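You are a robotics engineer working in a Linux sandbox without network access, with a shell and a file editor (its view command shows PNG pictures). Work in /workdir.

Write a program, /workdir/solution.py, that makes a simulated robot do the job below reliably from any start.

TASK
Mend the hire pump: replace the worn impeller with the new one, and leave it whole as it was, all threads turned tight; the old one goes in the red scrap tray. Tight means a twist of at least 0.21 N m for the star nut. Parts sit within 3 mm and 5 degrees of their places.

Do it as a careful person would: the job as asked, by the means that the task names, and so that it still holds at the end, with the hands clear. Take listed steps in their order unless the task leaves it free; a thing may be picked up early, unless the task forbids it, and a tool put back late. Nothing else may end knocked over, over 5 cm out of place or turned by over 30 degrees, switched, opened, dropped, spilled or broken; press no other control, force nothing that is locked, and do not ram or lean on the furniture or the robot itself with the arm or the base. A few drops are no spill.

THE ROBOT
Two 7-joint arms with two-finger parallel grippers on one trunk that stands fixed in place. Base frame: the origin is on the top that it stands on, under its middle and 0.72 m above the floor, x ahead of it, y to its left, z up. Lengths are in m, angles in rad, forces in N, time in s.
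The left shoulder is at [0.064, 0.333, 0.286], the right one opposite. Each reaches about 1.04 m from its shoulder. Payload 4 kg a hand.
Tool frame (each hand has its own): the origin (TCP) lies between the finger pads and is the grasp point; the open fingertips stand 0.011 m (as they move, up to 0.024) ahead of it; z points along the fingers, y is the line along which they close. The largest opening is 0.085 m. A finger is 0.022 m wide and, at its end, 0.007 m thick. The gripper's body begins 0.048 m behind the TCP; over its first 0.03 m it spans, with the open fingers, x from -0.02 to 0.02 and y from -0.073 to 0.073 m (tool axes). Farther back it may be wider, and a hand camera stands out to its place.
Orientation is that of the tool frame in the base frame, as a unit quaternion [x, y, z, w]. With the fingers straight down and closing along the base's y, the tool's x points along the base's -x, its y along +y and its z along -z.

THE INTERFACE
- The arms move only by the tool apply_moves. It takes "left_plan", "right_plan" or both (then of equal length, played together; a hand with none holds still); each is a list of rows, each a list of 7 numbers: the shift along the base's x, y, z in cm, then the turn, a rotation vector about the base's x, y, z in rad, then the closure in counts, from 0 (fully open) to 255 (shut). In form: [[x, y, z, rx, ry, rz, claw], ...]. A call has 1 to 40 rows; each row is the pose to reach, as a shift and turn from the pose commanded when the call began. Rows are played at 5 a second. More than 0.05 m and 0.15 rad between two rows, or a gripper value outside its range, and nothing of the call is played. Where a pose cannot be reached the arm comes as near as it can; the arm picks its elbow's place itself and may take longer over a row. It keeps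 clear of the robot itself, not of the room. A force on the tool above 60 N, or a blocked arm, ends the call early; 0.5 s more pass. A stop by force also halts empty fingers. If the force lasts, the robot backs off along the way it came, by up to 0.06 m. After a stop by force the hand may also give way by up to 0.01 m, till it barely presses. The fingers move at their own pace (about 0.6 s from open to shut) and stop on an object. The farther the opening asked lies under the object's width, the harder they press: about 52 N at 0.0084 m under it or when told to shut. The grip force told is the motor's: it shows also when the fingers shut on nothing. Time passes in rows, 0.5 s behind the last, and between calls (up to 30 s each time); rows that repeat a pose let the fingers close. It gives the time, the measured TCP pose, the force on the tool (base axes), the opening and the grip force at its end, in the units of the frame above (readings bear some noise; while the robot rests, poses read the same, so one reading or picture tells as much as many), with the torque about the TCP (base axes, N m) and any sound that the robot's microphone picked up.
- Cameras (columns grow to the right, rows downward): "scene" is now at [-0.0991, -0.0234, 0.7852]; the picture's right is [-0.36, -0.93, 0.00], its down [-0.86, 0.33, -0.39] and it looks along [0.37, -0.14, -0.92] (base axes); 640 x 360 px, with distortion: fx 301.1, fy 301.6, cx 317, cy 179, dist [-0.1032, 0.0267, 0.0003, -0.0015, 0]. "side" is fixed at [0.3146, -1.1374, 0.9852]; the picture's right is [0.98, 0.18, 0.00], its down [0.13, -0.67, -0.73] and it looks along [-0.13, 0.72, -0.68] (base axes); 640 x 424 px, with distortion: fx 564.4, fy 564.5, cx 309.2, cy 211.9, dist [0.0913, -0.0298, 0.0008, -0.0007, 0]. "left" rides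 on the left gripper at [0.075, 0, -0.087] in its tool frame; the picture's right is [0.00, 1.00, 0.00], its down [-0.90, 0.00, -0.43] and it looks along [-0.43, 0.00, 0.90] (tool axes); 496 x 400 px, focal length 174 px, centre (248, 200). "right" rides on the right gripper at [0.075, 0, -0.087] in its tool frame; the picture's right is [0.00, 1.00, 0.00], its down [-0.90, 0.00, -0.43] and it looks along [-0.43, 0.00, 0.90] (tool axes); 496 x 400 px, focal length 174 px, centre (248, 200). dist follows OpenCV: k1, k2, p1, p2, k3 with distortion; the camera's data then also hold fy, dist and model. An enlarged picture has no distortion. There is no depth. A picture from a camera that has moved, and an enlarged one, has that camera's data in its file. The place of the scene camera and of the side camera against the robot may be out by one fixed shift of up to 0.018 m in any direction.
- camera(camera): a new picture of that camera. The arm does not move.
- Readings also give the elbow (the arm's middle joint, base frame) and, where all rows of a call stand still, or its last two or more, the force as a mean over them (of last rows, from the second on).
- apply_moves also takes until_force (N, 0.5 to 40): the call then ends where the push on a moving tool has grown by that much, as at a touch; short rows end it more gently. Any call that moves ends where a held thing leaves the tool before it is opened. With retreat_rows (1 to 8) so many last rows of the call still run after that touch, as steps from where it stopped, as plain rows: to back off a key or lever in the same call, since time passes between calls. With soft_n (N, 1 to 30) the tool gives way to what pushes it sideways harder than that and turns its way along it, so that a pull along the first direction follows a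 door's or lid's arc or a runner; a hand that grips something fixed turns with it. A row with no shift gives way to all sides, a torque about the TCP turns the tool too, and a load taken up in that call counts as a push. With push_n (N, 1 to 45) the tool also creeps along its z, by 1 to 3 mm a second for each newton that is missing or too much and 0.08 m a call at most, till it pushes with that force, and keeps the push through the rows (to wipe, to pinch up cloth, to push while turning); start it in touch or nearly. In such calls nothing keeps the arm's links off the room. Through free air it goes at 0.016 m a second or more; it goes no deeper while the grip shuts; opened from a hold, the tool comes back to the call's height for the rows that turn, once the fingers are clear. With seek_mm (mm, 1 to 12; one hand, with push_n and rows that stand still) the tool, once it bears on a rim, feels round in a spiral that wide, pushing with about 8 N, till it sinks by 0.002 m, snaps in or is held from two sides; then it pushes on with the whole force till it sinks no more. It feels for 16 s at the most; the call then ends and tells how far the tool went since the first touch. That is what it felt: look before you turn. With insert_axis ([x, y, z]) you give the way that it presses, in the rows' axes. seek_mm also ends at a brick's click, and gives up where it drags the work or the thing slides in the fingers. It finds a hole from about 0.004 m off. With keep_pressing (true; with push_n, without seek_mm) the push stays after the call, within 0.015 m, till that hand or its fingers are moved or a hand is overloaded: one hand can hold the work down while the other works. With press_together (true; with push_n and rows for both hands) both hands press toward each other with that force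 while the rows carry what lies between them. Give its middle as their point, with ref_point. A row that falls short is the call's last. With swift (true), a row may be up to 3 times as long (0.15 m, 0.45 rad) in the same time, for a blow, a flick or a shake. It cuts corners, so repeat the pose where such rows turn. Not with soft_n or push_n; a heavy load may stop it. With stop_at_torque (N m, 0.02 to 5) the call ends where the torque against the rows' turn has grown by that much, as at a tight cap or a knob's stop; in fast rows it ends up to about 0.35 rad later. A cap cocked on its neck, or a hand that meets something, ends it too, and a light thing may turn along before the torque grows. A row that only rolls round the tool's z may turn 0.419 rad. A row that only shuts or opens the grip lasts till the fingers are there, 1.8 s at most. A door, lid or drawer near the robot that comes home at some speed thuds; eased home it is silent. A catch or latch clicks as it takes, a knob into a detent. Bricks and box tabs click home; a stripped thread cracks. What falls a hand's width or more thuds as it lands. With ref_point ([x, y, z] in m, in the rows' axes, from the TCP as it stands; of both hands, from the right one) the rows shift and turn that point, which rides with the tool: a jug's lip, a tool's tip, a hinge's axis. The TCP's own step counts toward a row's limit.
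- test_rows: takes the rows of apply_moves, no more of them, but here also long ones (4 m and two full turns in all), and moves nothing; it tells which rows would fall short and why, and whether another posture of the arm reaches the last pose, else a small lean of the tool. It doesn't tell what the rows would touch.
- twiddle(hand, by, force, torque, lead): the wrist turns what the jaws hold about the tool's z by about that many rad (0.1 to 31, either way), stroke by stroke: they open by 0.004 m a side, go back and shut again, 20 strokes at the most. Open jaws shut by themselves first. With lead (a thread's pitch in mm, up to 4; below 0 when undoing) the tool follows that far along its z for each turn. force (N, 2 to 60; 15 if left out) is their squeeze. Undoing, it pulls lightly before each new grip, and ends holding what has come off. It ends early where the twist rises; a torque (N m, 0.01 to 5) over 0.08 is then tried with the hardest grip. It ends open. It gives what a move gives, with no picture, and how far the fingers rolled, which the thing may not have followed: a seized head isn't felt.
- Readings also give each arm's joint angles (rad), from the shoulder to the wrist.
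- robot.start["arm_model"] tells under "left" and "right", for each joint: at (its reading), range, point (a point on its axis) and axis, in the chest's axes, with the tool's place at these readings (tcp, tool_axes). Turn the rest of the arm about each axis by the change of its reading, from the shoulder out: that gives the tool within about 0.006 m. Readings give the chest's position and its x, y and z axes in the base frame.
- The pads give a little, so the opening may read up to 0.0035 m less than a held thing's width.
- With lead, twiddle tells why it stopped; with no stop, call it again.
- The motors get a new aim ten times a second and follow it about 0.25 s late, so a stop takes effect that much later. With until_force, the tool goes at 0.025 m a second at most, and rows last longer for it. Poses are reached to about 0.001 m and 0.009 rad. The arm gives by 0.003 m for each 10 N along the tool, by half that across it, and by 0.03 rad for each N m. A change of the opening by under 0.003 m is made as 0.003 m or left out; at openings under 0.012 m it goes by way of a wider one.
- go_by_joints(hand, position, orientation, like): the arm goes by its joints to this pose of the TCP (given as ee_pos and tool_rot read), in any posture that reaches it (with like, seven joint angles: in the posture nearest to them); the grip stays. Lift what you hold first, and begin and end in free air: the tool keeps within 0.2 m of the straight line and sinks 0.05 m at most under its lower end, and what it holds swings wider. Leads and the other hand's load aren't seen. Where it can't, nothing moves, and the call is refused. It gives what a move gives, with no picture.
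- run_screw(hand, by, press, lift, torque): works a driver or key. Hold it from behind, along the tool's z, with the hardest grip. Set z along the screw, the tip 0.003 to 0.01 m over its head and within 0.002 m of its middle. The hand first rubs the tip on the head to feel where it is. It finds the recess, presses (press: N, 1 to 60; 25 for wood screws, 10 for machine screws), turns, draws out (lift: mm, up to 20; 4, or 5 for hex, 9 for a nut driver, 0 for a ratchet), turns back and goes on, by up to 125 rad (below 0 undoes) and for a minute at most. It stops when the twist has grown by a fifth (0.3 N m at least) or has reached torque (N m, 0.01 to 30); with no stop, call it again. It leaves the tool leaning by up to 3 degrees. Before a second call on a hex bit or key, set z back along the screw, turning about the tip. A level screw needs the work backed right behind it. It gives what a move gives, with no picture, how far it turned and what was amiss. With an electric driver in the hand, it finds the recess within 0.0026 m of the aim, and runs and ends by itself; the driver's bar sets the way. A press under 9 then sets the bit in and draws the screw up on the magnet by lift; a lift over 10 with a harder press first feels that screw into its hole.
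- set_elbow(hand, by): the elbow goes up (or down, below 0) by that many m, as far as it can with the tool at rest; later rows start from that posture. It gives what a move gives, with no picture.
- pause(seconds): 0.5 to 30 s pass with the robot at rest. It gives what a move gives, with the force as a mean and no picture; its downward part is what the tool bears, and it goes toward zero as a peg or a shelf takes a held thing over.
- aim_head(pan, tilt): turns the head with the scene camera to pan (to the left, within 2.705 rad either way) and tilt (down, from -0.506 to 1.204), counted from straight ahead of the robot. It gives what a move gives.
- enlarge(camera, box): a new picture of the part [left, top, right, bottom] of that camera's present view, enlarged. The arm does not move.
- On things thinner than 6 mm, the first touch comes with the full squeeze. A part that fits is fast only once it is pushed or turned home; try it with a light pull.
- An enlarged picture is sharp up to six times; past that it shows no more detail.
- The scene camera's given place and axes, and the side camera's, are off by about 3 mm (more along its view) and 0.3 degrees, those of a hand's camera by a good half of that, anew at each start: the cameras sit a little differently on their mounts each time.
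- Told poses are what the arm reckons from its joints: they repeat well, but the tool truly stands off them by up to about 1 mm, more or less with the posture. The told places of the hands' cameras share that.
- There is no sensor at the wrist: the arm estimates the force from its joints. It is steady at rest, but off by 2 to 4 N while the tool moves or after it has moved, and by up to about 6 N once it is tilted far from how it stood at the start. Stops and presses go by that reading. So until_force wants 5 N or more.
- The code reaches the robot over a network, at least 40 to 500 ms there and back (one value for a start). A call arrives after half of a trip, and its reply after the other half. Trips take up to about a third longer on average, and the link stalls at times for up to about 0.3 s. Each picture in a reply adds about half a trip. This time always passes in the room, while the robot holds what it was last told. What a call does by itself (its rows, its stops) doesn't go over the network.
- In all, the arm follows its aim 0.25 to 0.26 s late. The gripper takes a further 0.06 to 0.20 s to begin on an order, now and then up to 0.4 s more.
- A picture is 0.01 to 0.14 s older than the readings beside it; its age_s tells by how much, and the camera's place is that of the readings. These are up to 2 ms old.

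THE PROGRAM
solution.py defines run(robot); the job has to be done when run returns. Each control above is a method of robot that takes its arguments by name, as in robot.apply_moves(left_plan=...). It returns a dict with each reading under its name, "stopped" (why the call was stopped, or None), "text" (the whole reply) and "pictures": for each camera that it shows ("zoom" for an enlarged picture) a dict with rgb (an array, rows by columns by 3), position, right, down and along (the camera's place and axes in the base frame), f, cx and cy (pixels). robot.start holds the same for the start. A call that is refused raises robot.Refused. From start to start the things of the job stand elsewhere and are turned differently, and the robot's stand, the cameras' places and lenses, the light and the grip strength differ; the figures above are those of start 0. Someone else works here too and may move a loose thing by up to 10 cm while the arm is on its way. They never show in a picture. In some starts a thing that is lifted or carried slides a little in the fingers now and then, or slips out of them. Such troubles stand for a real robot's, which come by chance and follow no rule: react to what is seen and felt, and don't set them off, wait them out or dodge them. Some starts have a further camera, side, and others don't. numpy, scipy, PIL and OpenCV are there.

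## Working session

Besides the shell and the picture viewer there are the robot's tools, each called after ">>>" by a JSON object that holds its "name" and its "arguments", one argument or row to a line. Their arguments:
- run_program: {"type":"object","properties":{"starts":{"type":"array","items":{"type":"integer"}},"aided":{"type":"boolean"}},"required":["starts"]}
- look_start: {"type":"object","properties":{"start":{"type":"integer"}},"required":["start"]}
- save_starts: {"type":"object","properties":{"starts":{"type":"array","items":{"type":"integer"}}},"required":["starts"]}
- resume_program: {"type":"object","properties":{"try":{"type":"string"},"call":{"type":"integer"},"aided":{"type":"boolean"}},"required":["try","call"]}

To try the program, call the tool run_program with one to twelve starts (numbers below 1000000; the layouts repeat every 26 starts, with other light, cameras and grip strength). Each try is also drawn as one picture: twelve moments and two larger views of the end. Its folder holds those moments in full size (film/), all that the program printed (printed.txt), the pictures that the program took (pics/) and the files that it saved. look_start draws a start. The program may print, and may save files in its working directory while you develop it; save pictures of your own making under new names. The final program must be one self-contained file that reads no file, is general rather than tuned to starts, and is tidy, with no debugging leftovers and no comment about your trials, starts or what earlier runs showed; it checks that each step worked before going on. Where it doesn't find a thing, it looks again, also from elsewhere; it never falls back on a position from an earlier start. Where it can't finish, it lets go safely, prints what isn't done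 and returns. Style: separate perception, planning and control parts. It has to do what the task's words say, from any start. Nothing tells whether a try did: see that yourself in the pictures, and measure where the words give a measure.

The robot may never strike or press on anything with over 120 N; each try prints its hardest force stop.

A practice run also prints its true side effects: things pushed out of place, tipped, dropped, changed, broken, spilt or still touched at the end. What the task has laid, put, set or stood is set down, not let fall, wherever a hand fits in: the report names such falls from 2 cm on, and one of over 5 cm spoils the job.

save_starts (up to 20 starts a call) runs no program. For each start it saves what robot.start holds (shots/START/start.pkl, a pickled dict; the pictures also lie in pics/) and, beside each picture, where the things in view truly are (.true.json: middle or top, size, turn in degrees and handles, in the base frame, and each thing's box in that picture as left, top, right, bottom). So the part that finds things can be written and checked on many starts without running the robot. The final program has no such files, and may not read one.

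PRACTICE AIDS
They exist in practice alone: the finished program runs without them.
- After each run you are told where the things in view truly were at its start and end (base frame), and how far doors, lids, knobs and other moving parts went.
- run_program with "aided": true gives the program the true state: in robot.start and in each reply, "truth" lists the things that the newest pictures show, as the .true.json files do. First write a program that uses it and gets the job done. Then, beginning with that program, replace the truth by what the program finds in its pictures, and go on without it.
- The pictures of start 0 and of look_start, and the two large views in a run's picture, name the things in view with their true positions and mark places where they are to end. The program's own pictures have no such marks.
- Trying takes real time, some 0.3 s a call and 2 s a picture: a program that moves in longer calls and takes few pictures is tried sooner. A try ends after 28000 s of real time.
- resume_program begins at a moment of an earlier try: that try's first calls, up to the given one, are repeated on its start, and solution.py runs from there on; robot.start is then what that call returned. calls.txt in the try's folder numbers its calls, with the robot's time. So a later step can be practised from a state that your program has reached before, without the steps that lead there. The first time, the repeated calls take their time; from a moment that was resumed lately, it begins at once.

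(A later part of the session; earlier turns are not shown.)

```bash
cd /workdir && cat src/b_perception.py
```

```text
# ================================================================ perception

def hand_boxes(opening):
    """The gripper as boxes (low corner, high corner) in its tool frame."""
    half = opening / 2
    fingers = [((-0.013, half - 0.001, -0.03), (0.013, half + 0.014, 0.026)),
               ((-0.021, half - 0.003, -0.09), (0.021, 0.08, -0.012))]
    mirrored = [((low[0], -high[1], low[2]), (high[0], -low[1], high[2])) for low, high in fingers]
    return np.array(fingers + mirrored + [((-0.04, -0.05, -0.09), (0.04, 0.05, -0.05))])


class View:
    """A picture with its camera; for a hand's camera also the tool's pose and opening."""

    def __init__(self, picture, tool=None, opening=0.0, correction=np.zeros(6)):
        self.rgb = np.asarray(picture["rgb"])
        self.told = camera_pose(picture)
        self.focal = np.array([picture["f"], picture.get("fy", picture["f"])])
        self.centre = np.array([picture["cx"], picture["cy"]])
        self.distortion = picture.get("dist")
        self.tool, self.opening = tool, opening
        self.correct(correction)
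        self.tone = cv2.GaussianBlur(np.sqrt(self.rgb.astype(np.float32) / 255), (0, 0), 0.7)

    def correct(self, correction):
        self.correction, self.camera = correction, self.told @ Pose().nudged(correction)

    def within(self, frame):
        """The same view with its poses given in another frame."""
        view, to_frame = copy(self), frame.inverse()
        view.told, view.camera, view.tool = to_frame @ self.told, to_frame @ self.camera, to_frame @ self.tool
        return view

    def project(self, points):
        local = (np.asarray(points) - self.camera.p) @ self.camera.R
        flat = np.clip(local[..., :2] / np.maximum(local[..., 2:], 1e-3), -5, 5)
        if self.distortion is not None:
            k1, k2, p1, p2, k3 = self.distortion
            x, y = flat[..., 0], flat[..., 1]
            r2 = x * x + y * y
            scale = 1 + r2 * (k1 + r2 * (k2 + r2 * k3))
            bent = np.stack([x * scale + 2 * p1 * x * y + p2 * (r2 + 2 * x * x),
                             y * scale + p1 * (r2 + 2 * y * y) + 2 * p2 * x * y], -1)
            flat = np.where(r2[..., None] < 3, bent, 5)
        return np.where(local[..., 2:] > 1e-3, flat * self.focal + self.centre - PIXEL_ORIGIN, -1e3)

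    def pixel_size(self, point):
        return max((point - self.camera.p) @ self.camera.R[:, 2], 0.02) / self.focal[0]

    def shows(self, points):
        """Whether points fall inside the picture and clear of the camera's own gripper."""
        pixels = self.project(points)
        seen = np.all((pixels > 2) & (pixels < np.array(self.rgb.shape[1::-1]) - 3), -1)
        if self.tool is not None:
            to_tool = self.tool.inverse()
            eye = to_tool.apply(self.camera.p)
            ray = to_tool.apply(points) - eye
            ray = np.where(np.abs(ray) < 1e-9, 1e-9, ray)
            for low, high in hand_boxes(self.opening):
                a, b = (low - eye) / ray, (high - eye) / ray
                seen &= np.minimum(a, b).max(-1) >= np.minimum(np.maximum(a, b).min(-1), 1)
        return seen

    @staticmethod
    def sample(image, pixels, border=cv2.BORDER_REPLICATE):
        pixels = pixels.astype(np.float32)
        return cv2.remap(image, pixels[..., 0], pixels[..., 1], cv2.INTER_LINEAR, borderMode=border)

    @cached_property
    def hues(self):
        """Log ratios of red to green and of green to blue, and brightness, with the cast seen on wood taken out."""
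        red, green, blue = np.log(cv2.GaussianBlur(self.tone, (0, 0), 0.7) + 1e-3).transpose(2, 0, 1)
        hues, cast = np.stack([red - green, green - blue], -1), np.zeros(2)
        for width in (0.07, 0.04):
            wood = (np.abs(hues - WOOD_HUE - cast).max(-1) < width) & (green > np.log(0.6))
            if wood.mean() > 0.03:
                cast = np.clip(np.median(hues[wood], 0) - WOOD_HUE, -0.055, 0.055)
        return np.dstack([hues - cast, self.tone.max(-1)])

    def mask(self, colour):
        return has_colour(self.hues, colour).astype(np.float32)

    def share(self, colour, points, of_seen=False):
        """The share of the points, or of those in view, that show a colour."""
        seen = self.shows(points)
        coloured = has_colour(self.sample(self.hues, self.project(points)[None])[0], colour)
        return np.sum(seen & coloured) / (max(seen.sum(), 8) if of_seen else len(points))


PIXEL_ORIGIN = 0.5
WOOD_HUE = np.array([0.096, 0.129])
COLOURS = {  # ranges of View.hues
    "wood": ((0.06, 0.145), (0.075, 0.23), (0.55, 1.1)),
    "floor": ((0.0, 0.16), (0.23, 3.0), (0.55, 1.1)),
    "red": ((0.24, 3.0), (-0.2, 0.17), (0.45, 1.1)),
    "blue": ((-3.0, -0.03), (-3.0, -0.12), (0.3, 1.1)),
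    "brass": ((0.02, 0.45), (0.24, 3.0), (0.3, 1.1)),
    "rust": ((0.04, 0.32), (-0.03, 0.24), (0.3, 0.78)),
    "black": ((-0.09, 0.07), (-0.16, 0.05), (0.0, 0.66)),
    "grey": ((-0.08, 0.055), (-0.15, 0.05), (0.52, 1.1)),
    "glare": ((-0.08, 0.06), (-0.06, 3.0), (0.97, 1.1)),
}


def has_colour(hues, colour):
    low, high = np.transpose(COLOURS[colour])
    within = np.all((hues > low) & (hues < high), -1)
    return within | has_colour(hues, "glare") if colour == "brass" else within


def camera_pose(picture):
    axes = np.column_stack([picture["right"], picture["down"], picture["along"]])
    return Pose(picture["position"], turn(turn_vector(axes)))


class EdgeProfiles:
    """The edges found across a shape's visible rims in one view."""
    SAMPLES = 41

    def __init__(self, shape, pose, view, reach):
        self.view = view
        keep = shape.visible_from(pose.inverse().apply(view.camera.p)) & view.shows(pose.apply(shape.points))
        self.local = shape.points[keep]
        self.count = len(self.local)
        if not self.count:
            return
        points = pose.apply(self.local)
        self.pixels = view.project(points)
        along = unit(view.project(points + 1e-4 * shape.tangents[keep] @ pose.R.T) - self.pixels)
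        self.across = along[:, ::-1] * (1, -1)
        self.scale = view.pixel_size(pose.p + shape.height / 2 * pose.R[:, 2])
        self.span = max(reach / self.scale, 3.0)
        self.offsets = np.linspace(-self.span, self.span, max(self.SAMPLES, 2 * int(self.span * 1.5) + 1))
        line = self.pixels[:, None] + self.offsets[:, None] * self.across[:, None]
        step = sum(view.sample(view.tone, line + 0.7 * self.across[:, None] + side * along[:, None])
                   - view.sample(view.tone, line - 0.7 * self.across[:, None] + side * along[:, None])
                   for side in (-1.0, 0.0, 1.0))
        step = np.linalg.norm(step, axis=-1) if shape.colour is None else np.abs(step @ shape.colour)
        slope = ndimage.gaussian_filter1d(step / 3, 1.0, axis=1)
        crest = np.zeros(slope.shape, bool)
        crest[:, 1:-1] = (slope[:, 1:-1] >= slope[:, :-2]) & (slope[:, 1:-1] > slope[:, 2:])
        self.edges = crest * slope ** 2 / (slope ** 2 + EDGE_CONTRAST ** 2)

    def moved(self, pose):
        """How far, in pixels, each point has gone across its rim at another pose."""
        return ((self.view.project(pose.apply(self.local)) - self.pixels) * self.across).sum(-1)

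    def score(self, shifts, blur):
        """Agreement with the edges for each row of shifts."""
        pitch = self.offsets[1] - self.offsets[0]
        sigma = max(blur / self.scale, 0.6) / pitch
        soft = np.minimum(ndimage.gaussian_filter1d(self.edges, sigma, axis=1, mode="constant") * sigma * 2.5, 1)
        index = np.clip(np.rint((shifts + self.span) / pitch).astype(int), 0, len(self.offsets) - 1)
        return soft[np.arange(self.count), index].sum(-1)

    def nearest(self, blur):
        """Offset and weight of the likeliest edge of each point."""
        weights = self.edges * np.exp(-0.5 * (self.offsets / max(blur / self.scale, 0.8)) ** 2)
        return self.offsets[weights.argmax(1)], weights.max(1)


EDGE_CONTRAST = 0.025
SEARCH_CLOUD = np.random.default_rng(0).uniform(-1, 1, (1200, 6))


def pose_slopes(profiles, pose):
    return np.stack([profiles.moved(pose.nudged(1e-5 * axis)) for axis in np.eye(6)], -1) / 1e-5


def search(shape, views, pose, spread, trials=1200):
    """The pose in a box of half-widths `spread` that agrees best with the edges, and that agreement."""
    reach = max(spread[:3].max(), shape.radius * spread[3:].max())
    found = [profiles for profiles in (EdgeProfiles(shape, pose, view, 1.6 * reach) for view in views) if profiles.count]
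    if not found:
        return pose, 0.0
    slopes = [pose_slopes(profiles, pose) for profiles in found]
    best = np.zeros(6)
    for size in (1.0, 0.4):
        changes = np.vstack([best, best + size * spread * SEARCH_CLOUD[:trials]])
        scores = sum(profiles.score(changes @ slope.T, max(size * reach / 6, 0.0003))
                     for profiles, slope in zip(found, slopes))
        best = changes[scores.argmax()]
    return pose.nudged(best), scores.max() / sum(profiles.count for profiles in found)


def align(shape, views, pose, spread):
    while max(spread[:3].max(), shape.radius * spread[3:].max()) > 0.0007:
        pose, spread = search(shape, views, pose, spread)[0], 0.45 * spread
    return pose


def refine(shape, views, pose, prior, spread, mount_spread=np.zeros(6)):
    """Least-squares fit to the nearest edges. Returns the pose, the camera correction and the support.

    `spread` is how far the pose may be from `prior`; with `mount_spread` the views' common
    camera correction is solved for too. The support is the share of rim points that lie on an edge.
    """
    spread, correction, support = np.concatenate([spread, mount_spread]), views[0].correction, 0.0
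    free = spread > 0
    for blur in (0.001, 0.0007, 0.0005, 0.0004, 0.0003, 0.0003):
        rows, targets, shares = [], [], []
        for view in views:
            profiles = EdgeProfiles(shape, pose, view, 3 * blur)
            if profiles.count < 12:
                continue
            offsets, weights = profiles.nearest(blur)
            slopes = pose_slopes(profiles, pose)
            lever = turn_cross(pose.p - view.camera.p)
            to_pose = -np.block([[view.told.R, -lever @ view.told.R], [np.zeros((3, 3)), view.told.R]])
            gain = np.sqrt(weights * 60 / max(profiles.count, 60)) / max(0.0002 / profiles.scale, 0.35)
            rows.append(gain[:, None] * np.hstack([slopes, slopes @ to_pose])[:, free])
            targets.append(gain * offsets)
            shares.append(weights.mean())
        if not rows:
            return pose, correction, 0.0
        drift = np.concatenate([pose.p - prior.p, turn_vector(pose.R @ prior.R.T), correction])
        rows.append(np.diag(1 / spread[free]))
        targets.append(-drift[free] / spread[free])
        change = np.zeros(12)
        change[free] = np.linalg.lstsq(np.vstack(rows), np.concatenate(targets), rcond=None)[0]
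        pose, correction, support = pose.nudged(change[:6]), correction + change[6:], np.mean(shares)
        if free[6:].any():
            for view in views:
                view.correct(correction)
    return pose, correction, support


def turn_cross(vector):
    return np.cross(np.eye(3), vector)


def fit(shape, views, guess, shift, spin=0.0, tip=(0.0, 0.0)):
    """The pose near a guess at which the shape's rims lie on the views' edges, and its support.

    It may be up to `shift` (x, y, z) away, spun about its axis by up to `spin` and tipped by up to `tip` (x, y).
    """
    spread = np.array([*shift, *tip, spin])
    pose = align(shape, views, guess, spread * (1, 1, 1, 1, 1, 0))
    if spin:
        step = min(0.005 / shape.radius, 0.13)
        near = np.minimum(spread, (0.003, 0.003, 0.003, 0, 0, 0.7 * step))
        angles = np.linspace(-spin, spin, 2 * int(spin / step) + 3)
        pose, _ = max((search(shape, views, pose @ Pose.level(0, 0, 0, angle), near, 400) for angle in angles),
                      key=lambda result: result[1])
        pose = align(shape, views, pose, np.minimum(spread, [0.0015] * 3 + [0.0015 / shape.radius] * 3))
    pose, _, support = refine(shape, views, pose, guess, spread)
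    return pose, support


class TopView:
    """A view redrawn as if seen from above, true to scale for what lies at height z."""

    def __init__(self, view, centre, half, z, cell):
        steps = np.arange(-half, half + cell / 2, cell)
        self.points = np.stack(np.meshgrid(centre[0] + steps, centre[1] + steps, [z], indexing="ij"), -1)[:, :, 0]
        self.view, self.cell = view, cell
        self.pixels = view.project(self.points)
        self.seen = view.shows(self.points)

    def mask(self, colour):
        return self.view.sample(self.view.mask(colour), self.pixels) * self.seen

    def grid(self, radius):
        size = int(radius / self.cell) + 3
        return np.mgrid[-size:size + 1, -size:size + 1] * self.cell

    @staticmethod
    def mean_under(image, kernel):
        return cv2.filter2D(image.astype(np.float32), -1, kernel / np.abs(kernel).sum(), borderType=cv2.BORDER_CONSTANT)

    def share(self, colour, outer, inner=0.0):
        """For each cell, the share of a disc or ring round it that has the colour."""
        radial = np.hypot(*self.grid(outer))
        return self.mean_under(self.mask(colour), 1.0 * ((radial <= outer) & (radial >= inner)))

    def ring_score(self, radius):
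        """For each cell, how much of a circle round it runs along edges."""
        dx, dy = np.gradient(cv2.GaussianBlur(self.view.sample(self.view.tone, self.pixels), (0, 0), 0.8), axis=(0, 1))
        gain = self.seen / ((dx * dx + dy * dy).sum(-1) + (0.6 * EDGE_CONTRAST) ** 2)
        x, y = self.grid(radius)
        ring, angle = np.exp(-0.5 * ((np.hypot(x, y) - radius) / self.cell) ** 2), 2 * np.arctan2(y, x)
        return 2 / np.pi * (self.mean_under(gain * (dx * dx - dy * dy).sum(-1), ring * np.cos(angle))
                            + self.mean_under(gain * (2 * dx * dy).sum(-1), ring * np.sin(angle)))

    def peaks(self, score, least, count):
        """The places of the best local maxima of a score, best first."""
        crest = (score == ndimage.maximum_filter(score, int(0.025 / self.cell))) & (score > least)
        return self.points[crest][np.argsort(-score[crest])[:count]]


def circle(radius, z, count=24, x=0.0):
    angle = np.linspace(0, 2 * np.pi, count, endpoint=False)
    return np.stack([x + radius * np.cos(angle), radius * np.sin(angle), np.full(count, z)], -1)


def facing_outlet(pump, views):
    """The pump's pose, turned if need be so that its y axis points along the grey outlet pipe."""
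    pipe = [(x, y, 0.13) for x, y in product((-0.007, 0, 0.007), np.linspace(0.08, 0.11, 6))]
    return max(pump, pump.turned_about(pump.p, np.pi), key=lambda pose: sum(view.share("grey", pose.apply(pipe)) for view in views))


def find_pump(view):
    """The pump's rough pose in a far view: a black disc between two red nuts, on a blue foot."""
    top = TopView(view, (0.2, 0.0), 0.8, 0.145, 0.003)
    best, best_score = None, 0.1
    for x, y, _ in top.peaks(top.share("black", 0.06) * (0.2 + top.ring_score(FLANGE_RADIUS)), 0.15, 12):
        poses = [Pose.level(x, y, 0, yaw) for yaw in np.arange(0, np.pi, 0.04)]
        red = [min(view.share("red", pose.apply(np.vstack([circle(r, 0.16, 10, side) for r in (0.005, 0.012)])))
                   for side in (-STUD_X, STUD_X)) for pose in poses]
        red = ndimage.gaussian_filter1d(red, 1.5, mode="wrap")
        pose = poses[red.argmax()]
        score = red.max() * min(1.0, 4 * view.share("blue", pose.apply(circle(0.08, 0.008, 48))))
        if score > best_score:
            best, best_score = facing_outlet(pose, [view]), score
    return best


def find_tray(views, near, reach):
    """The tray's pose: the place where a red rectangle of its size stands on bare wood."""
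    best, best_score = None, 0.22
    for view in views:
        top = TopView(view, near, reach + 0.12, TRAY_RIM - 0.005, 0.004)
        red, wood = top.mask("red"), top.mask("wood")
        x, y = top.grid(0.14)
        for yaw in np.arange(0, np.pi, np.pi / 24):
            beyond = np.maximum(np.abs(x * np.cos(yaw) + y * np.sin(yaw)) - TRAY_HALF[0],
                                np.abs(y * np.cos(yaw) - x * np.sin(yaw)) - TRAY_HALF[1])
            score = (top.mean_under(red - 3 * wood, 1.0 * (beyond < 0))
                     - top.mean_under(red, 1.0 * ((beyond > 0) & (beyond < 0.02))))
            if score.max() > best_score:
                best_score = score.max()
                best = Pose.level(*top.points.reshape(-1, 3)[score.argmax()][:2], 0, yaw)
    return best


def shows_colour(kind, views, pose):
    """Whether some view has a part's colour all over its widest face."""
    radius, height = kind.disc
    rings = [pose.apply(circle(share * radius, height)) for share in (0.55, 0.8)]
    return max(min(view.share(kind.colour, ring, of_seen=True) for ring in rings) for view in views) > 0.4


def measure(kind, views, guess, shift, spin=0.0, tip=(0.0, 0.0)):
    """A part's pose near a guess, or None where the views do not show it there."""
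    pose, support = fit(kind.shape, views, guess, shift, min(spin, kind.period / 2), tip)
    return pose if support > 0.38 and shows_colour(kind, views, pose) else None


def measure_held(kind, view, grip):
    """The pose of a part that was taken with a grip and may have slid between the pads, or None."""
    expected = view.tool @ grip.inverse()
    across = Pose.level(0, 0, 0, np.arctan2(grip.R[1, 1], grip.R[0, 1]))
    pose = measure(kind, [view.within(expected @ across)], across.inverse(), (0.001, 0.005, 0.003),
                   np.pi if kind is NUT else 0.2, (0.1, 0.01))
    if pose is None:
        return None
    pose = across @ pose
    return expected @ (pose if kind.has_ears else pose @ Pose.level(0, 0, 0, -pose.yaw))


def patches(kind, view, near, reach):
    """Places level with another and within reach of it, where the view has a patch of a part's colour and size."""
    radius = kind.disc[0]
    top = TopView(view, near, reach + 2 * radius, near[2], np.clip(view.pixel_size(near), reach / 200, radius / 5))
    score = top.share(kind.colour, 0.8 * radius) - top.share(kind.colour, 1.6 * radius + 0.015, 1.6 * radius)
    return [place for place in top.peaks(score, 0.35, 12) if np.linalg.norm(place - near) < reach]


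def patch_centre(kind, views, near):
    """The point near a place at which the views agree on a patch of a part's colour."""
    steps = np.linspace(-1, 1, 31) * (0.02 + kind.disc[0] / 2)
    grid = near + np.stack(np.meshgrid(steps, steps, steps), -1).reshape(len(steps), -1, 3)
    score = sum(view.sample(cv2.GaussianBlur(view.mask(kind.colour), (0, 0), 0.5 * kind.disc[0] / view.pixel_size(near)),
                            view.project(grid), cv2.BORDER_CONSTANT) for view in views)
    return grid.reshape(-1, 3)[score.argmax()]


ATTITUDES = [turn(azimuth * UP) @ turn((tilt, 0, 0)) for tilt in np.linspace(0, np.pi, 9)
             for azimuth in np.linspace(0, 2 * np.pi, max(int(14 * np.sin(tilt)), 1), endpoint=False)]


def evidence(shape, views, pose):
    """By how many more of a shape's rim points lie on edges than would by chance."""
    found = [EdgeProfiles(shape, pose, view, 0.001) for view in views]
    return sum((profiles.nearest(0.0003)[1] - 0.2).sum() for profiles in found if profiles.count)


def measure_loose(kind, views, near):
    """The pose of a part that lies level or any way up near a place, from views of several sides, or None."""
    centre, slack = patch_centre(kind, views, near), 0.002 + 0.12 * kind.disc[0]
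    guesses = [Pose(centre, attitude) @ Pose((0, 0, -kind.middle)) for attitude in ATTITUDES]
    rough = sorted((search(kind.shape, views, guess, np.repeat((slack, 0.15), 3), 600) for guess in guesses), key=lambda hit: -hit[1])
    poses = [measure(kind, views, Pose(near - kind.middle * UP), (0.02, 0.02, 0), np.pi)]
    for guess in guesses[:1] + [guess for guess, _ in rough[:7]]:
        pose = measure(kind, [view.within(guess) for view in views], Pose(), [slack] * 3, np.pi, (0.12, 0.12))
        poses.append(pose and guess @ pose)
    possible = [pose for pose in poses if pose and pose.apply(kind.shape.points)[:, 2].min() > -0.004]
    return max(possible, key=partial(evidence, kind.shape, views), default=None)


def locate(kind, view, near, reach):
    """The poses of the parts of a kind that stand upright on the bench, within reach of a place."""
    radius, height = kind.disc
    cell = np.clip(view.pixel_size(near), reach / 200, radius / 5)
    top = TopView(view, near, reach + 1.6 * radius, height, cell)
    score = top.share(kind.colour, 0.85 * radius) * (0.3 + top.ring_score(radius))
    score *= np.minimum(top.share("wood", 1.5 * radius + 0.02, 1.5 * radius) / 0.4, 1)
    found = [measure(kind, [view], Pose.level(x, y, 0), (2 * cell + 0.002, 2 * cell + 0.002, 0), np.pi)
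             for x, y, _ in top.peaks(score, 0.15, 4)]
    return [pose for pose in found if pose is not None]


class Bench:
    """Where the bench top is bare, and which space over it may be taken by things unknown."""
    CELL, LOW, HIGH = 0.01, np.array([-0.6, -0.9, 0.0]), np.array([0.9, 0.9, 0.28])

    def __init__(self, views, known, pump):
        axes = [np.arange(low, high + 1e-6, self.CELL) for low, high in zip(self.LOW, self.HIGH)]
        points = np.stack(np.meshgrid(*axes, indexing="ij"), -1)
        self.points = points[:, :, 0]
        bare, hollow = np.zeros(points.shape[:2], bool), np.zeros(points.shape[:3], bool)
        for view in views:
            pixels = view.project(points)
            wood = cv2.morphologyEx(view.mask("wood"), cv2.MORPH_OPEN, np.ones((3, 3)))
            background = cv2.erode(cv2.morphologyEx(wood + view.mask("floor"), cv2.MORPH_CLOSE, np.ones((2, 2))), np.ones((5, 5)))
            bare |= view.sample(wood, pixels[:, :, 0], cv2.BORDER_CONSTANT) > 0.5
            hollow |= view.sample(background, pixels.reshape(len(pixels), -1, 2), cv2.BORDER_CONSTANT).reshape(hollow.shape) > 0.5
        explained = np.min([block.gap(self.points) for block in known], 0) < 0.02
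        self.bare = self.top_round(pump, bare | explained)
        self.room = (ndimage.distance_transform_edt(self.bare) - ndimage.distance_transform_edt(~self.bare) - 0.5) * self.CELL
        self.taken = self.grow(hollow, explained)
        self.clearance = (ndimage.distance_transform_edt(~self.taken) - 0.5) * self.CELL
        self.heights = ndimage.maximum_filter((self.taken * axes[2]).max(-1), 7)

    def top_round(self, pump, bare):
        """The connected bare area round the pump, with knots and stains filled in."""
        holes, _ = ndimage.label(~bare)
        bare = bare | (np.bincount(holes.ravel()) <= 9)[holes]
        areas, _ = ndimage.label(ndimage.binary_opening(bare, iterations=2))
        return areas == areas[tuple(np.rint((pump.p - self.LOW)[:2] / self.CELL).astype(int))]

    def grow(self, hollow, explained):
        """Space that no view looked through and that rises, upright or leaning, from a covered patch of the top."""
        inside = np.zeros(self.bare.shape, np.uint8)
        cv2.fillConvexPoly(inside, cv2.convexHull(np.argwhere(self.bare)[:, ::-1].astype(np.int32)), 1)
        covered = ndimage.binary_erosion(inside, iterations=2) & ~explained & ~(self.bare & hollow[:, :, 0])
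        taken = np.zeros(hollow.shape, bool)
        layer = ndimage.binary_opening(covered, np.ones((2, 2))) & ~ndimage.binary_erosion(self.bare, iterations=2)
        for level in range(hollow.shape[2]):
            taken[:, :, level] = layer = layer & ~hollow[:, :, level] & ~explained
            if level % 3:
                layer = ndimage.binary_dilation(layer, np.ones((3, 3)) if level % 3 == 1 else None)
        return taken

    def lookup(self, grid, points):
        index = np.moveaxis((points - self.LOW)[..., :grid.ndim], -1, 0) / self.CELL
        return ndimage.map_coordinates(grid, index, order=1, mode="nearest")

    def room_at(self, points):
        """How far the top is bare round each point; below zero, how far off the bare top it is."""
        return self.lookup(self.room, points)

    def hurdle(self, start, points):
        """The greatest height of the unknown things between a place and each of the points."""
        return self.lookup(self.heights, np.linspace(start, points, 20)).max(0)

    def distance(self, points):
        """How far each point is from space that may be taken."""
        return np.hypot(np.maximum(self.lookup(self.clearance, points), 0), np.maximum(points[..., 2] - self.HIGH[2], 0))


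MOUNT_SPREAD = np.array([0.0015, 0.0015, 0.002, 0.0008, 0.0008, 0.0008])


def calibrate(views, rough):
    """From close views all round the whole pump: its pose and the camera's correction.

    Returns None if the views do not bear the pump out.
    """
    places = [fit(PUMP_LID, [view], rough, (0.025, 0.025, 0.005))[0].p for view in views]
    system = [np.hstack([np.eye(3)[:, :2], -view.told.R]) for view in views] + [0.2 * np.eye(5)[2:]]
    solution = np.linalg.lstsq(np.vstack(system), np.concatenate(places + [np.zeros(3)]), rcond=None)[0]
    for view in views:
        view.correct(np.array([*solution[2:], 0, 0, 0]))
    pump = Pose.level(solution[0], solution[1], 0, rough.yaw)
    pump, correction, support = refine(PUMP_LID, views, pump, pump, (0.01, 0.01, 0, 0, 0, 0), MOUNT_SPREAD)
    nuts, supports = zip(*(fit(NUT_SHAPE, views, pump @ Pose((x, 0, 0.143)), (0.008, 0.008, 0), np.pi / 6)
                           for x in (-STUD_X, STUD_X)))
    span = nuts[1].p - nuts[0].p
    if min(support, *supports) < 0.3 or abs(np.linalg.norm(span) - 2 * STUD_X) > 0.002:
        return None
    return Pose.level(*pump.p, np.arctan2(span[1], span[0])), correction
```

```bash
cd /workdir && cat src/c_planning.py
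```

```text
# ================================================================== planning

HOVER = 0.06
FULL_OPENING = 0.0853
YAWS = np.arange(12) * np.pi / 6
LEANS = (0.0, -0.1, 0.1, -0.2, 0.2, -0.3, 0.3, -0.45, 0.45, 0.6)
LEAN_RANGE = (-1.1, 0.63)
NUT_TUMBLES = ((0.55, 0.018), (-1.02, 0.019), (np.pi / 2, 0.0175), (-np.pi / 2, 0.0175),  # lean, height of the pads
               (2.12, 0.008), (-2.59, 0.0095), (np.pi, 0.013))


class Setback(Exception):
    """A step did not work out; it may be tried again."""


class NoWay(Setback):
    """No plan was found for the next move."""


def heading(tool):
    """The compass direction of the tool's x axis, on which its camera sits."""
    return Pose(R=tool.R @ FINGERS_DOWN).yaw + np.pi


def lean_of(tool):
    return np.arctan2(-tool.R[..., 2, 0], -tool.R[..., 2, 2])


def tool_pose(place, direction, lean=0.0):
    """Fingers down at a place, the camera toward a direction, the wrist leaning toward the camera."""
    return Pose(place, turn((direction + np.pi) * UP) @ FINGERS_DOWN @ turn((0, -lean, 0)))


def grips(kind, at_pump=True):
    """The tool's poses in a part's frame in which it can hold the part.

    At the pump a nut is held upright, and a part with ears so that the camera sees both of them.
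    """
    holds = [(lean, kind.grip_height - 0.017 + 0.011 * abs(np.sin(lean))) for lean in LEANS]
    if kind is NUT:
        holds = holds[:1] if at_pump else holds + list(NUT_TUMBLES)
    directions = (np.pi / 2,) if not kind.has_ears else (np.pi / 2, -np.pi / 2) if at_pump else YAWS
    return [tool_pose((0, 0, z), direction, lean) @ Pose((0, 0, -0.017)) for (lean, z), direction in product(holds, directions)]


def hand_spheres(opening, kind=None, grip=None):
    """The fingers, gripper, camera, wrist and any held part as spheres (x, y, z, radius) in the tool frame."""
    half = opening / 2
    side = [(0, half + 0.002, 0.012, 0.01), (0, half + 0.007, -0.012, 0.013), (0, half + 0.014, -0.04, 0.018),
            (0, 0.05, -0.07, 0.022), (0.08, 0.02, -0.1, 0.028)]
    middle = [(0, 0, -0.1, 0.04), (0, 0, -0.15, 0.046), (0, 0, -0.22, 0.052), (0, 0, -0.3, 0.06)]
    held = [(*point, 0) for point in grip.inverse().apply(kind.shape.points[::9])] if kind else []
    return np.array([(x, sign * y, z, radius) for x, y, z, radius in side for sign in (1, -1)] + middle + held)


def crowding(room):
    """The cost of having only so much room."""
    return np.where(room > 0.005, 0.02 / np.clip(room, 0.005, 0.05), np.inf)


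class Reach:
    """Where one arm can hold its tool, and how it gets from pose to pose."""
    UPPER_ARM, FOREARM, HAND, NEAREST, FARTHEST = 0.4208, 0.3145, 0.3095, 0.255, 0.722
    BEND_LIMIT, ROLL_LIMIT, SWING_OUT, SWING_IN = 2.0, 2.75, 2.6, 1.65

    def __init__(self, shoulder):
        self.shoulder, self.side = np.array(shoulder, float), np.sign(shoulder[1])

    def wrist(self, tool):
        return tool.p - self.HAND * tool.R[..., 2]

    def swing(self, point):
        return np.arctan2(point[..., 1] - self.shoulder[1], point[..., 0] - self.shoulder[0])

    def place(self, swing, radial, z):
        return np.array([*(self.shoulder[:2] + radial * np.array([np.cos(swing), np.sin(swing)])), z])

    def perch(self, swing):
        """A place high over everything, at which the upper arm stands upright."""
        return self.place(swing, 0.31, self.shoulder[2] + 0.15)

    def roll(self, tool):
        """The tool's turn about the vertical from where its camera points away from the arm's base."""
        return wrap(heading(tool) - self.swing(self.wrist(tool)))

    def bend(self, tool):
        """The angle between forearm and tool, with the elbow up."""
        span = self.wrist(tool) - self.shoulder
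        length, along = np.linalg.norm(span, axis=-1, keepdims=True), unit(span)
        cosine = np.clip((length ** 2 + self.FOREARM ** 2 - self.UPPER_ARM ** 2) / (2 * length * self.FOREARM), -1, 1)
        forearm = cosine * along - np.sqrt(1 - cosine ** 2) * unit(UP - along * along[..., 2:])
        return np.arccos(np.clip((forearm * tool.R[..., 2]).sum(-1), -1, 1))

    def slack(self, tool):
        """How far a pose is from the arm's limits, in m; angles count by a lever."""
        wrist = self.wrist(tool)
        span, radial = (np.linalg.norm((wrist - self.shoulder)[..., :axes], axis=-1) for axes in (3, 2))
        outward = self.swing(wrist) * self.side
        return np.min([span - self.NEAREST, self.FARTHEST - span, radial - 0.2, 0.15 * (self.BEND_LIMIT - self.bend(tool)),
                       0.1 * (self.ROLL_LIMIT - abs(self.roll(tool))), 0.1 * (self.SWING_OUT - outward),
                       0.3 * (self.SWING_IN + outward)], 0)

    def strain(self, points):
        """How far the worst of some points lies outside the ring in which the arm works easily."""
        return max(abs(np.linalg.norm((points - self.shoulder)[:, :2], axis=1) - 0.455).max() - 0.2, 0)

    def carried(self, tool, place):
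        """The tool at another place, with the wrist left as it is."""
        return Pose(place, turn((self.swing(place) - self.swing(tool.p)) * UP) @ tool.R)

    def leg(self, start, goal, stride, step):
        """Poses from start to goal: straight, but bent round the base, and never winding the wrist past its end."""
        spin = (self.swing(self.wrist(goal)) - self.swing(self.wrist(start))) + (self.roll(goal) - self.roll(start))
        tip = turn_vector(turn(-spin * UP) @ goal.R @ start.R.T)
        share = np.linspace(0, 1, 101)
        turns = turn(np.outer(share, spin * UP)) @ turn(np.outer(share, tip)) @ start.R
        places = start.p + np.outer(share, goal.p - start.p)
        outward = (places - self.HAND * turns[:, :, 2] - self.shoulder)[:, :2]
        radial = np.linalg.norm(outward, axis=1)
        least = np.minimum(radial[0] + share * (radial[-1] - radial[0]), 0.38)
        places[:, :2] += unit(outward) * np.maximum(least - radial, 0)[:, None]
        cost = np.maximum(np.linalg.norm(np.diff(places, axis=0), axis=1) / stride,
                          np.hypot(spin, np.linalg.norm(tip)) / 100 / step)
        cost = np.concatenate([[0], np.cumsum(cost + 1e-9)])
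        marks = np.interp(np.linspace(0, cost[-1], int(np.ceil(cost[-1])) + 1)[1:], cost, share)
        return Pose(np.transpose([np.interp(marks, share, column) for column in places.T]),
                    turn(np.outer(marks, spin * UP)) @ turn(np.outer(marks, tip)) @ start.R)

    def route(self, corners, stride, step=0.135):
        """Poses through some corners, the first left out, at most a stride and a step of turn apart."""
        return [pose for start, goal in zip(corners, corners[1:]) for pose in self.leg(start, goal, stride, step)]


@dataclass(eq=False)
class Part:
    """One of the pump's parts: where it was last known to be, and its place in the pump."""
    kind: Kind
    pose: Pose
    home: Pose
    where: str  # "pump", "loose", "hand" or "lost"
    shunned: list = field(default_factory=list)  # spots on the bench that did not serve for it

    def is_home_at(self, pose):
        twist, rise = wrap(pose.yaw - self.home.yaw, np.pi) * self.kind.has_ears, pose.p[2] - self.home.p[2]
        return pose.tilt < 0.12 and apart(pose, self.home) < 0.004 and abs(twist) < 0.08 and -0.003 < rise < 0.009


class Site:
    """What is known to stand where."""
    MAST_FOOT = Block(Pose((0.02, 0, 0)), (0.025, 0), 0.05, 0.12)
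    MAST = [Rod((0.0, 0, 0.1), (-0.13, 0, 0.75), 0.04), Rod((-0.12, -0.04, 0.78), (-0.12, 0.04, 0.78), 0.07)]

    def __init__(self, shoulders):
        self.robot = [self.MAST_FOOT] + [Block(Pose((x, y, 0)), (0, 0), 0.05, z + 0.05) for x, y, z in shoulders]
        self.idle_arm, self.parts, self.to_park = [], [], []
        self.pump = self.tray = self.bench = None

    def blocks(self, but=()):
        blocks = self.robot + (pump_blocks(self.pump) if self.pump else []) + (tray_blocks(self.tray) if self.tray else [])
        standing = [part for part in self.parts if part not in but and part.where != "hand"]
        return blocks + [block for part in standing for block in part.kind.blocks(part.pose)]

    def distance(self, points, but=()):
        """How far each point is from everything that stands on the bench."""
        distances = [obstacle.distance(points) for obstacle in self.blocks(but) + self.MAST + self.idle_arm]
        return np.min(distances + [self.bench.distance(points) if self.bench else points[..., 2] - Bench.HIGH[2]], 0)

    def clearance(self, tools, spheres, but=(), bench_top=True):
        """For each pose of the tool, how far the spheres on it keep from everything."""
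        points = tools.apply(spheres[:, :3])
        return (np.minimum(self.distance(points, but), points[..., 2] if bench_top else np.inf) - spheres[:, 3]).min(-1)

    def room(self, points, but=()):
        """How far the bench is free round each point."""
        return np.min([self.bench.room_at(points)] + [block.gap(points) for block in self.blocks(but)], 0)

    def could_be(self, part, place):
        """Whether a place is one that a part may have come to, and not taken by its like."""
        taken = any(other is not part and other.kind is part.kind and other.where != "lost" and apart(other.pose, Pose(place)) < 0.025
                    for other in self.parts)
        return not taken and self.bench.room_at(place[None])[0] > -0.03 and all(block.distance(place) > 0 for block in self.robot)

    def note(self, part, pose):
        """Takes down where a part has been found, if it has."""
        if pose is None:
            part.where = "lost"
        elif part.is_home_at(pose):
            part.where, part.pose = "pump", part.home.raised(max(pose.p[2] - part.home.p[2], 0) * (part.kind is NUT))
        elif pose.tilt < 0.08 and abs(pose.p[2]) < 0.003:
            part.where, part.pose = "loose", pose.levelled(0)
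        else:
            upright_x = 0 if part.kind.has_ears else np.arctan2(-pose.R[2, 0], pose.R[2, 1])
            part.where, part.pose = "loose", pose @ Pose.level(0, 0, 0, upright_x)


@dataclass
class Spots:
    """Poses in which a part could be parked, with the circles that it would cover, their room and their cost."""
    poses: Pose
    centres: np.ndarray
    radii: np.ndarray
    room: np.ndarray
    cost: np.ndarray

    def costs_beside(self, circles):
        gaps = [(np.linalg.norm(self.centres - centre, axis=-1) - self.radii - radius).min(-1) for centre, radius in circles]
        return self.cost + crowding(np.min([self.room] + gaps, 0))


class Planner:
    """Chooses grips, parking spots, viewpoints and paths for one arm."""
    RISES = list(product((0, 0.03, 0.06, 0.1, 0.14, 0.19, 0.25), repeat=2))

    def __init__(self, site, reach):
        self.site, self.reach = site, reach

    # ---- grips and spots

    def reach_costs(self, tools):
        """The cost for the arm of each pose of the tool; the fingers have to close about level."""
        slack, lean = np.minimum(self.reach.slack(tools), self.reach.slack(tools.raised(HOVER))), lean_of(tools)
        askew = abs(tools.R[:, 2, 1])
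        costs = 0.4 * crowding(slack + 0.005) + 0.05 * abs(self.reach.roll(tools)) + abs(lean) + 3 * lean ** 2 + 3 * askew
        return np.where((askew < 0.25) & (lean > LEAN_RANGE[0]) & (lean < LEAN_RANGE[1]), costs, np.inf)

    def hold_costs(self, tools, part, costs):
        """Some costs of poses of the tool on a part, with the want of room for the hand added."""
        feasible, costs = np.isfinite(costs), costs.copy()
        if feasible.any():
            tools = tools[feasible]
            spheres = hand_spheres(part.kind.grip_width + 0.02)[4 if tools.p[0, 2] > part.kind.seat else 0:]
            rooms = [self.site.clearance(tools.raised(rise), spheres, [part], bench_top=False) for rise in (0, HOVER)]
            costs[feasible] += 0.6 * crowding(np.minimum(*rooms))
        return costs

    def best_hold(self, part, grip, poses):
        """Of some poses of a part, the one that is easiest with a grip, and its cost. Round parts may be spun."""
        poses = Pose.stack(poses).spun([0] if part.kind.has_ears else np.arange(24) * np.pi / 12)
        costs = self.hold_costs(poses @ grip, part, self.reach_costs(poses @ grip))
        return poses[costs.argmin()], costs.min()

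    def picks(self, part, targets):
        """The ways to take a part so that it can be put at one of the targets, best first: its pose, grip, target."""
        ways = []
        for grip in grips(part.kind, part.where == "pump" or part.home in targets):
            source, here = self.best_hold(part, grip, [part.pose])
            if np.isfinite(here):
                target, there = self.best_hold(part, grip, targets)
                ways.append((here + there, source, grip, target))
        return [way[1:] for way in sorted(ways, key=lambda way: way[0]) if np.isfinite(way[0])]

    def spots(self, part, rest, holds):
        """Where on the bench a part could lie in a way of resting and be held by one of some grips, each with a cost."""
        site, (offsets, radii) = self.site, part.kind.footprint.T
        places = site.bench.points.reshape(-1, 3)[::2]
        places = places[(site.room(places, [part]) > radii[0] + 0.005) & (np.linalg.norm(places - site.pump.p, axis=1) < 0.6)]
        poses = Pose.every(places, YAWS)
        costs = np.array([cost + self.reach_costs(poses @ rest @ grip) for grip, cost in holds])
        tools = Pose.stack([poses @ rest @ grip for grip, _ in holds])[costs.argmin(0), np.arange(len(poses.p))]
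        cost = self.hold_costs(tools, part, costs.min(0))
        cost += 1.5 * np.linalg.norm(poses.p - site.pump.p, axis=1) + 10 * site.bench.hurdle(site.pump.p, poses.p)
        cost += sum(3 * np.exp(-(np.linalg.norm(poses.p - spot.p, axis=1) / 0.06) ** 2) for spot in part.shunned)
        centres = poses.apply(np.outer(offsets, (1, 0, 0)))
        room = (site.room(centres, [part]) - radii).min(-1)
        best = np.argsort((cost + crowding(room)).reshape(-1, len(YAWS)), axis=1)[:, :4 if part.kind.has_ears or rest.tilt else 1]
        best = (best + len(YAWS) * np.arange(len(places))[:, None]).ravel()
        best = best[np.isfinite(cost[best] + crowding(room[best]))]
        return Spots(poses[best] @ rest, centres[best], radii, room[best], cost[best])

    def pump_holds(self, part):
        return [(grip, self.best_hold(part, grip, [part.home])[1]) for grip in grips(part.kind)]

    def handy_spots(self, part, rest):
        """A choice of good spots from which this arm could take a part to the pump, or tumble it toward upright."""
        holds = self.pump_holds(part)
        if rest.tilt:
            tumbles = [grip for grip in grips(part.kind, False) if abs(abs(lean_of(grip)) - rest.tilt + np.pi / 4) < 0.25]
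            holds = [(Pose.level(0, 0, 0, spin) @ grip, 0.0) for grip, spin in product(tumbles, (0, np.pi))]
        spots = self.spots(part, rest, holds)
        order = np.argsort(spots.costs_beside([]))
        return [spots.poses[index] for index in order[:len(order) // 2 + 1:len(order) // 150 + 1]]

    def parking(self, parts, grip):
        """A spot on the bench for each part, such that all of them fit; a part in the hand has its grip."""
        parts = sorted(parts, key=lambda part: -part.kind.shape.radius)
        options = [self.spots(part, Pose(), [(grip, 0.0)] if part.where == "hand" else self.pump_holds(part)) for part in parts]
        best, least = None, np.inf
        if all(len(spots.cost) for spots in options):
            order = np.argsort(options[0].costs_beside([]))
            for first in np.concatenate([order[:40], order[40::max(len(order) // 80, 1)]]):
                plan, circles, total = {}, [], 0.0
                for part, spots in zip(parts, options):
                    costs = spots.costs_beside(circles)
                    index = costs.argmin() if plan else first
                    plan[part], total = spots.poses[index], total + costs[index]
                    circles += zip(spots.centres[index], spots.radii)
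                if total < least:
                    best, least = plan, total
        if best is None:
            raise NoWay("there is no room to put the parts down")
        return best

    def stroke(self, place, margin):
        """A wide, free and easy range of headings for the tool on a nut: the first and the last."""
        rolls = np.linspace(-2.4, 2.4, 49)
        tools = Pose.stack([tool_pose(place, self.reach.swing(place) + roll) for roll in rolls])
        free = self.site.clearance(tools, hand_spheres(0.042)[6:]) > margin
        runs, _ = ndimage.label(free)
        easiest = sorted(rolls[free & (runs == np.bincount(runs, free).argmax())], key=abs)[:37]
        if len(easiest) < 8:
            raise NoWay("there is no room to turn the nut")
        return self.reach.swing(place) + np.array([min(easiest), max(easiest)])

    # ---- places to look from

    def stance_costs(self, tools):
        return 0.4 * crowding(self.reach.slack(tools)) + crowding(self.site.clearance(tools, hand_spheres(FULL_OPENING)) - 0.015)

    def viewpoint(self, place, roll=0.0):
        """A free pose near a place from which the camera looks down, rolled about as asked."""
        shifts = [(x, y, z) for x, y in product(np.arange(-3, 4) * 0.07, repeat=2) for z in (0, 0.05, 0.1)]
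        tools = Pose.every(place + shifts, YAWS) @ tool_pose((0, 0, 0), 0)
        costs = self.stance_costs(tools) + 0.3 * abs(self.reach.roll(tools) - roll) + 10 * np.linalg.norm(tools.p - place, axis=1)
        if not np.isfinite(costs.min()):
            raise NoWay("there is no place to look from")
        return tools[costs.argmin()]

    def tour(self):
        """Places high over the bench, round the pump, that the hand can get to or near."""
        places = []
        for place in self.site.pump.apply(np.vstack([circle(0.27, 0.37, 8), (0, 0, 0.37)])):
            with suppress(NoWay):
                nearest = self.viewpoint(place).p
                if all(np.linalg.norm(nearest - other) > 0.12 for other in places):
                    places.append(nearest)
        return sorted(places, key=lambda place: -self.reach.swing(place) * self.reach.side)

    def lookouts(self, part, place, eye):
        """Poses from which the camera, at `eye` on the tool, sees a part at a place from side after side."""
        size = 1 + 4 * part.kind.shape.radius
        sights = [eye + scale * size * np.array([-0.015, aside, 0.17]) for scale, aside in product((1, 1.3, 1.7), (-0.15, 0, 0.15))]
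        tools = Pose.stack([tool_pose(place, direction) @ Pose(-sight) for sight, direction in product(sights, YAWS)])
        rays = tools.apply(eye[None])[:, 0] - place
        hidden = (self.site.distance(place + np.linspace(0.2, 0.9, 15)[:, None, None] * rays, [part]) < 0.006).any(0)
        costs = self.stance_costs(tools) + 0.1 * abs(self.reach.roll(tools)) + 3 * np.linalg.norm(rays, axis=1) + 5 * hidden
        while costs.min() < 12:
            best = costs.argmin()
            yield tools[best]
            costs = costs + 12 * np.exp(-(np.linalg.norm(unit(rays) - unit(rays[best]), axis=1) / 0.5) ** 2)

    def clear_above(self, tool):
        """The pose, raised as far as the open hand needs to be clear."""
        tools = Pose.stack([tool.raised(rise) for rise in np.arange(0, 0.1, 0.02)])
        return tools[np.minimum(self.site.clearance(tools, hand_spheres(FULL_OPENING)), 0.015).argmax()]

    # ---- paths

    def corners(self, start, goal, rises, hub):
        """A way up, across and down; the wrist rolls on the way or, with a hub, over that place."""
        corners = [start, start.raised(rises[0]), goal.raised(rises[1]), goal]
        if hub is not None:
            hub = np.array([*hub[:2], max(corners[1].p[2], corners[2].p[2])])
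            corners[2:2] = self.reach.carried(start, hub), self.reach.carried(goal, hub)
        between = [corner for corner, after in zip(corners[1:], corners[2:]) if not (alike(corner, after) or alike(corner, start))]
        return [start, *between, goal]

    def hazard(self, corners, spheres, but):
        """The cost of passing close to things on a way; it is endless if the way is blocked or out of reach."""
        route = Pose.stack([corners[0], *self.reach.route(corners, 0.02)])
        slack = self.reach.slack(route)
        if slack.min() < min(0, slack[0], slack[-1]) - 0.004:
            return np.inf
        room = self.site.clearance(route, spheres, but)
        return 0.15 * (np.maximum(1 - room / 0.03, 0) ** 2).sum() if room.min() > min(0.003, room[0] - 0.002) else np.inf

    def paths(self, start, goal, spheres, but=()):
        """Free ways from start to goal as lists of corners: the best of each sort, best first."""
        between = self.reach.place((self.reach.swing(start.p) + self.reach.swing(goal.p)) / 2, 0.45, 0)
        hubs = [None, start.p, goal.p, between] + ([self.site.pump.p] if self.site.pump else [])
        ways = [(sort, self.corners(start, goal, rises, hub)) for sort, hub in enumerate(hubs) for rises in self.RISES]
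        queue = sorted((0.05 * len(corners) + np.linalg.norm(np.diff(Pose.stack(corners).p, axis=0), axis=1).sum(), index, False)
                       for index, (_, corners) in enumerate(ways))
        offered = set()
        while queue and np.isfinite(queue[0][0]):
            cost, index, weighed = heappop(queue)
            sort, corners = ways[index]
            if sort not in offered and weighed:
                offered.add(sort)
                yield corners[1:]
            elif sort not in offered:
                heappush(queue, (cost + self.hazard(corners, spheres, but), index, True))
```

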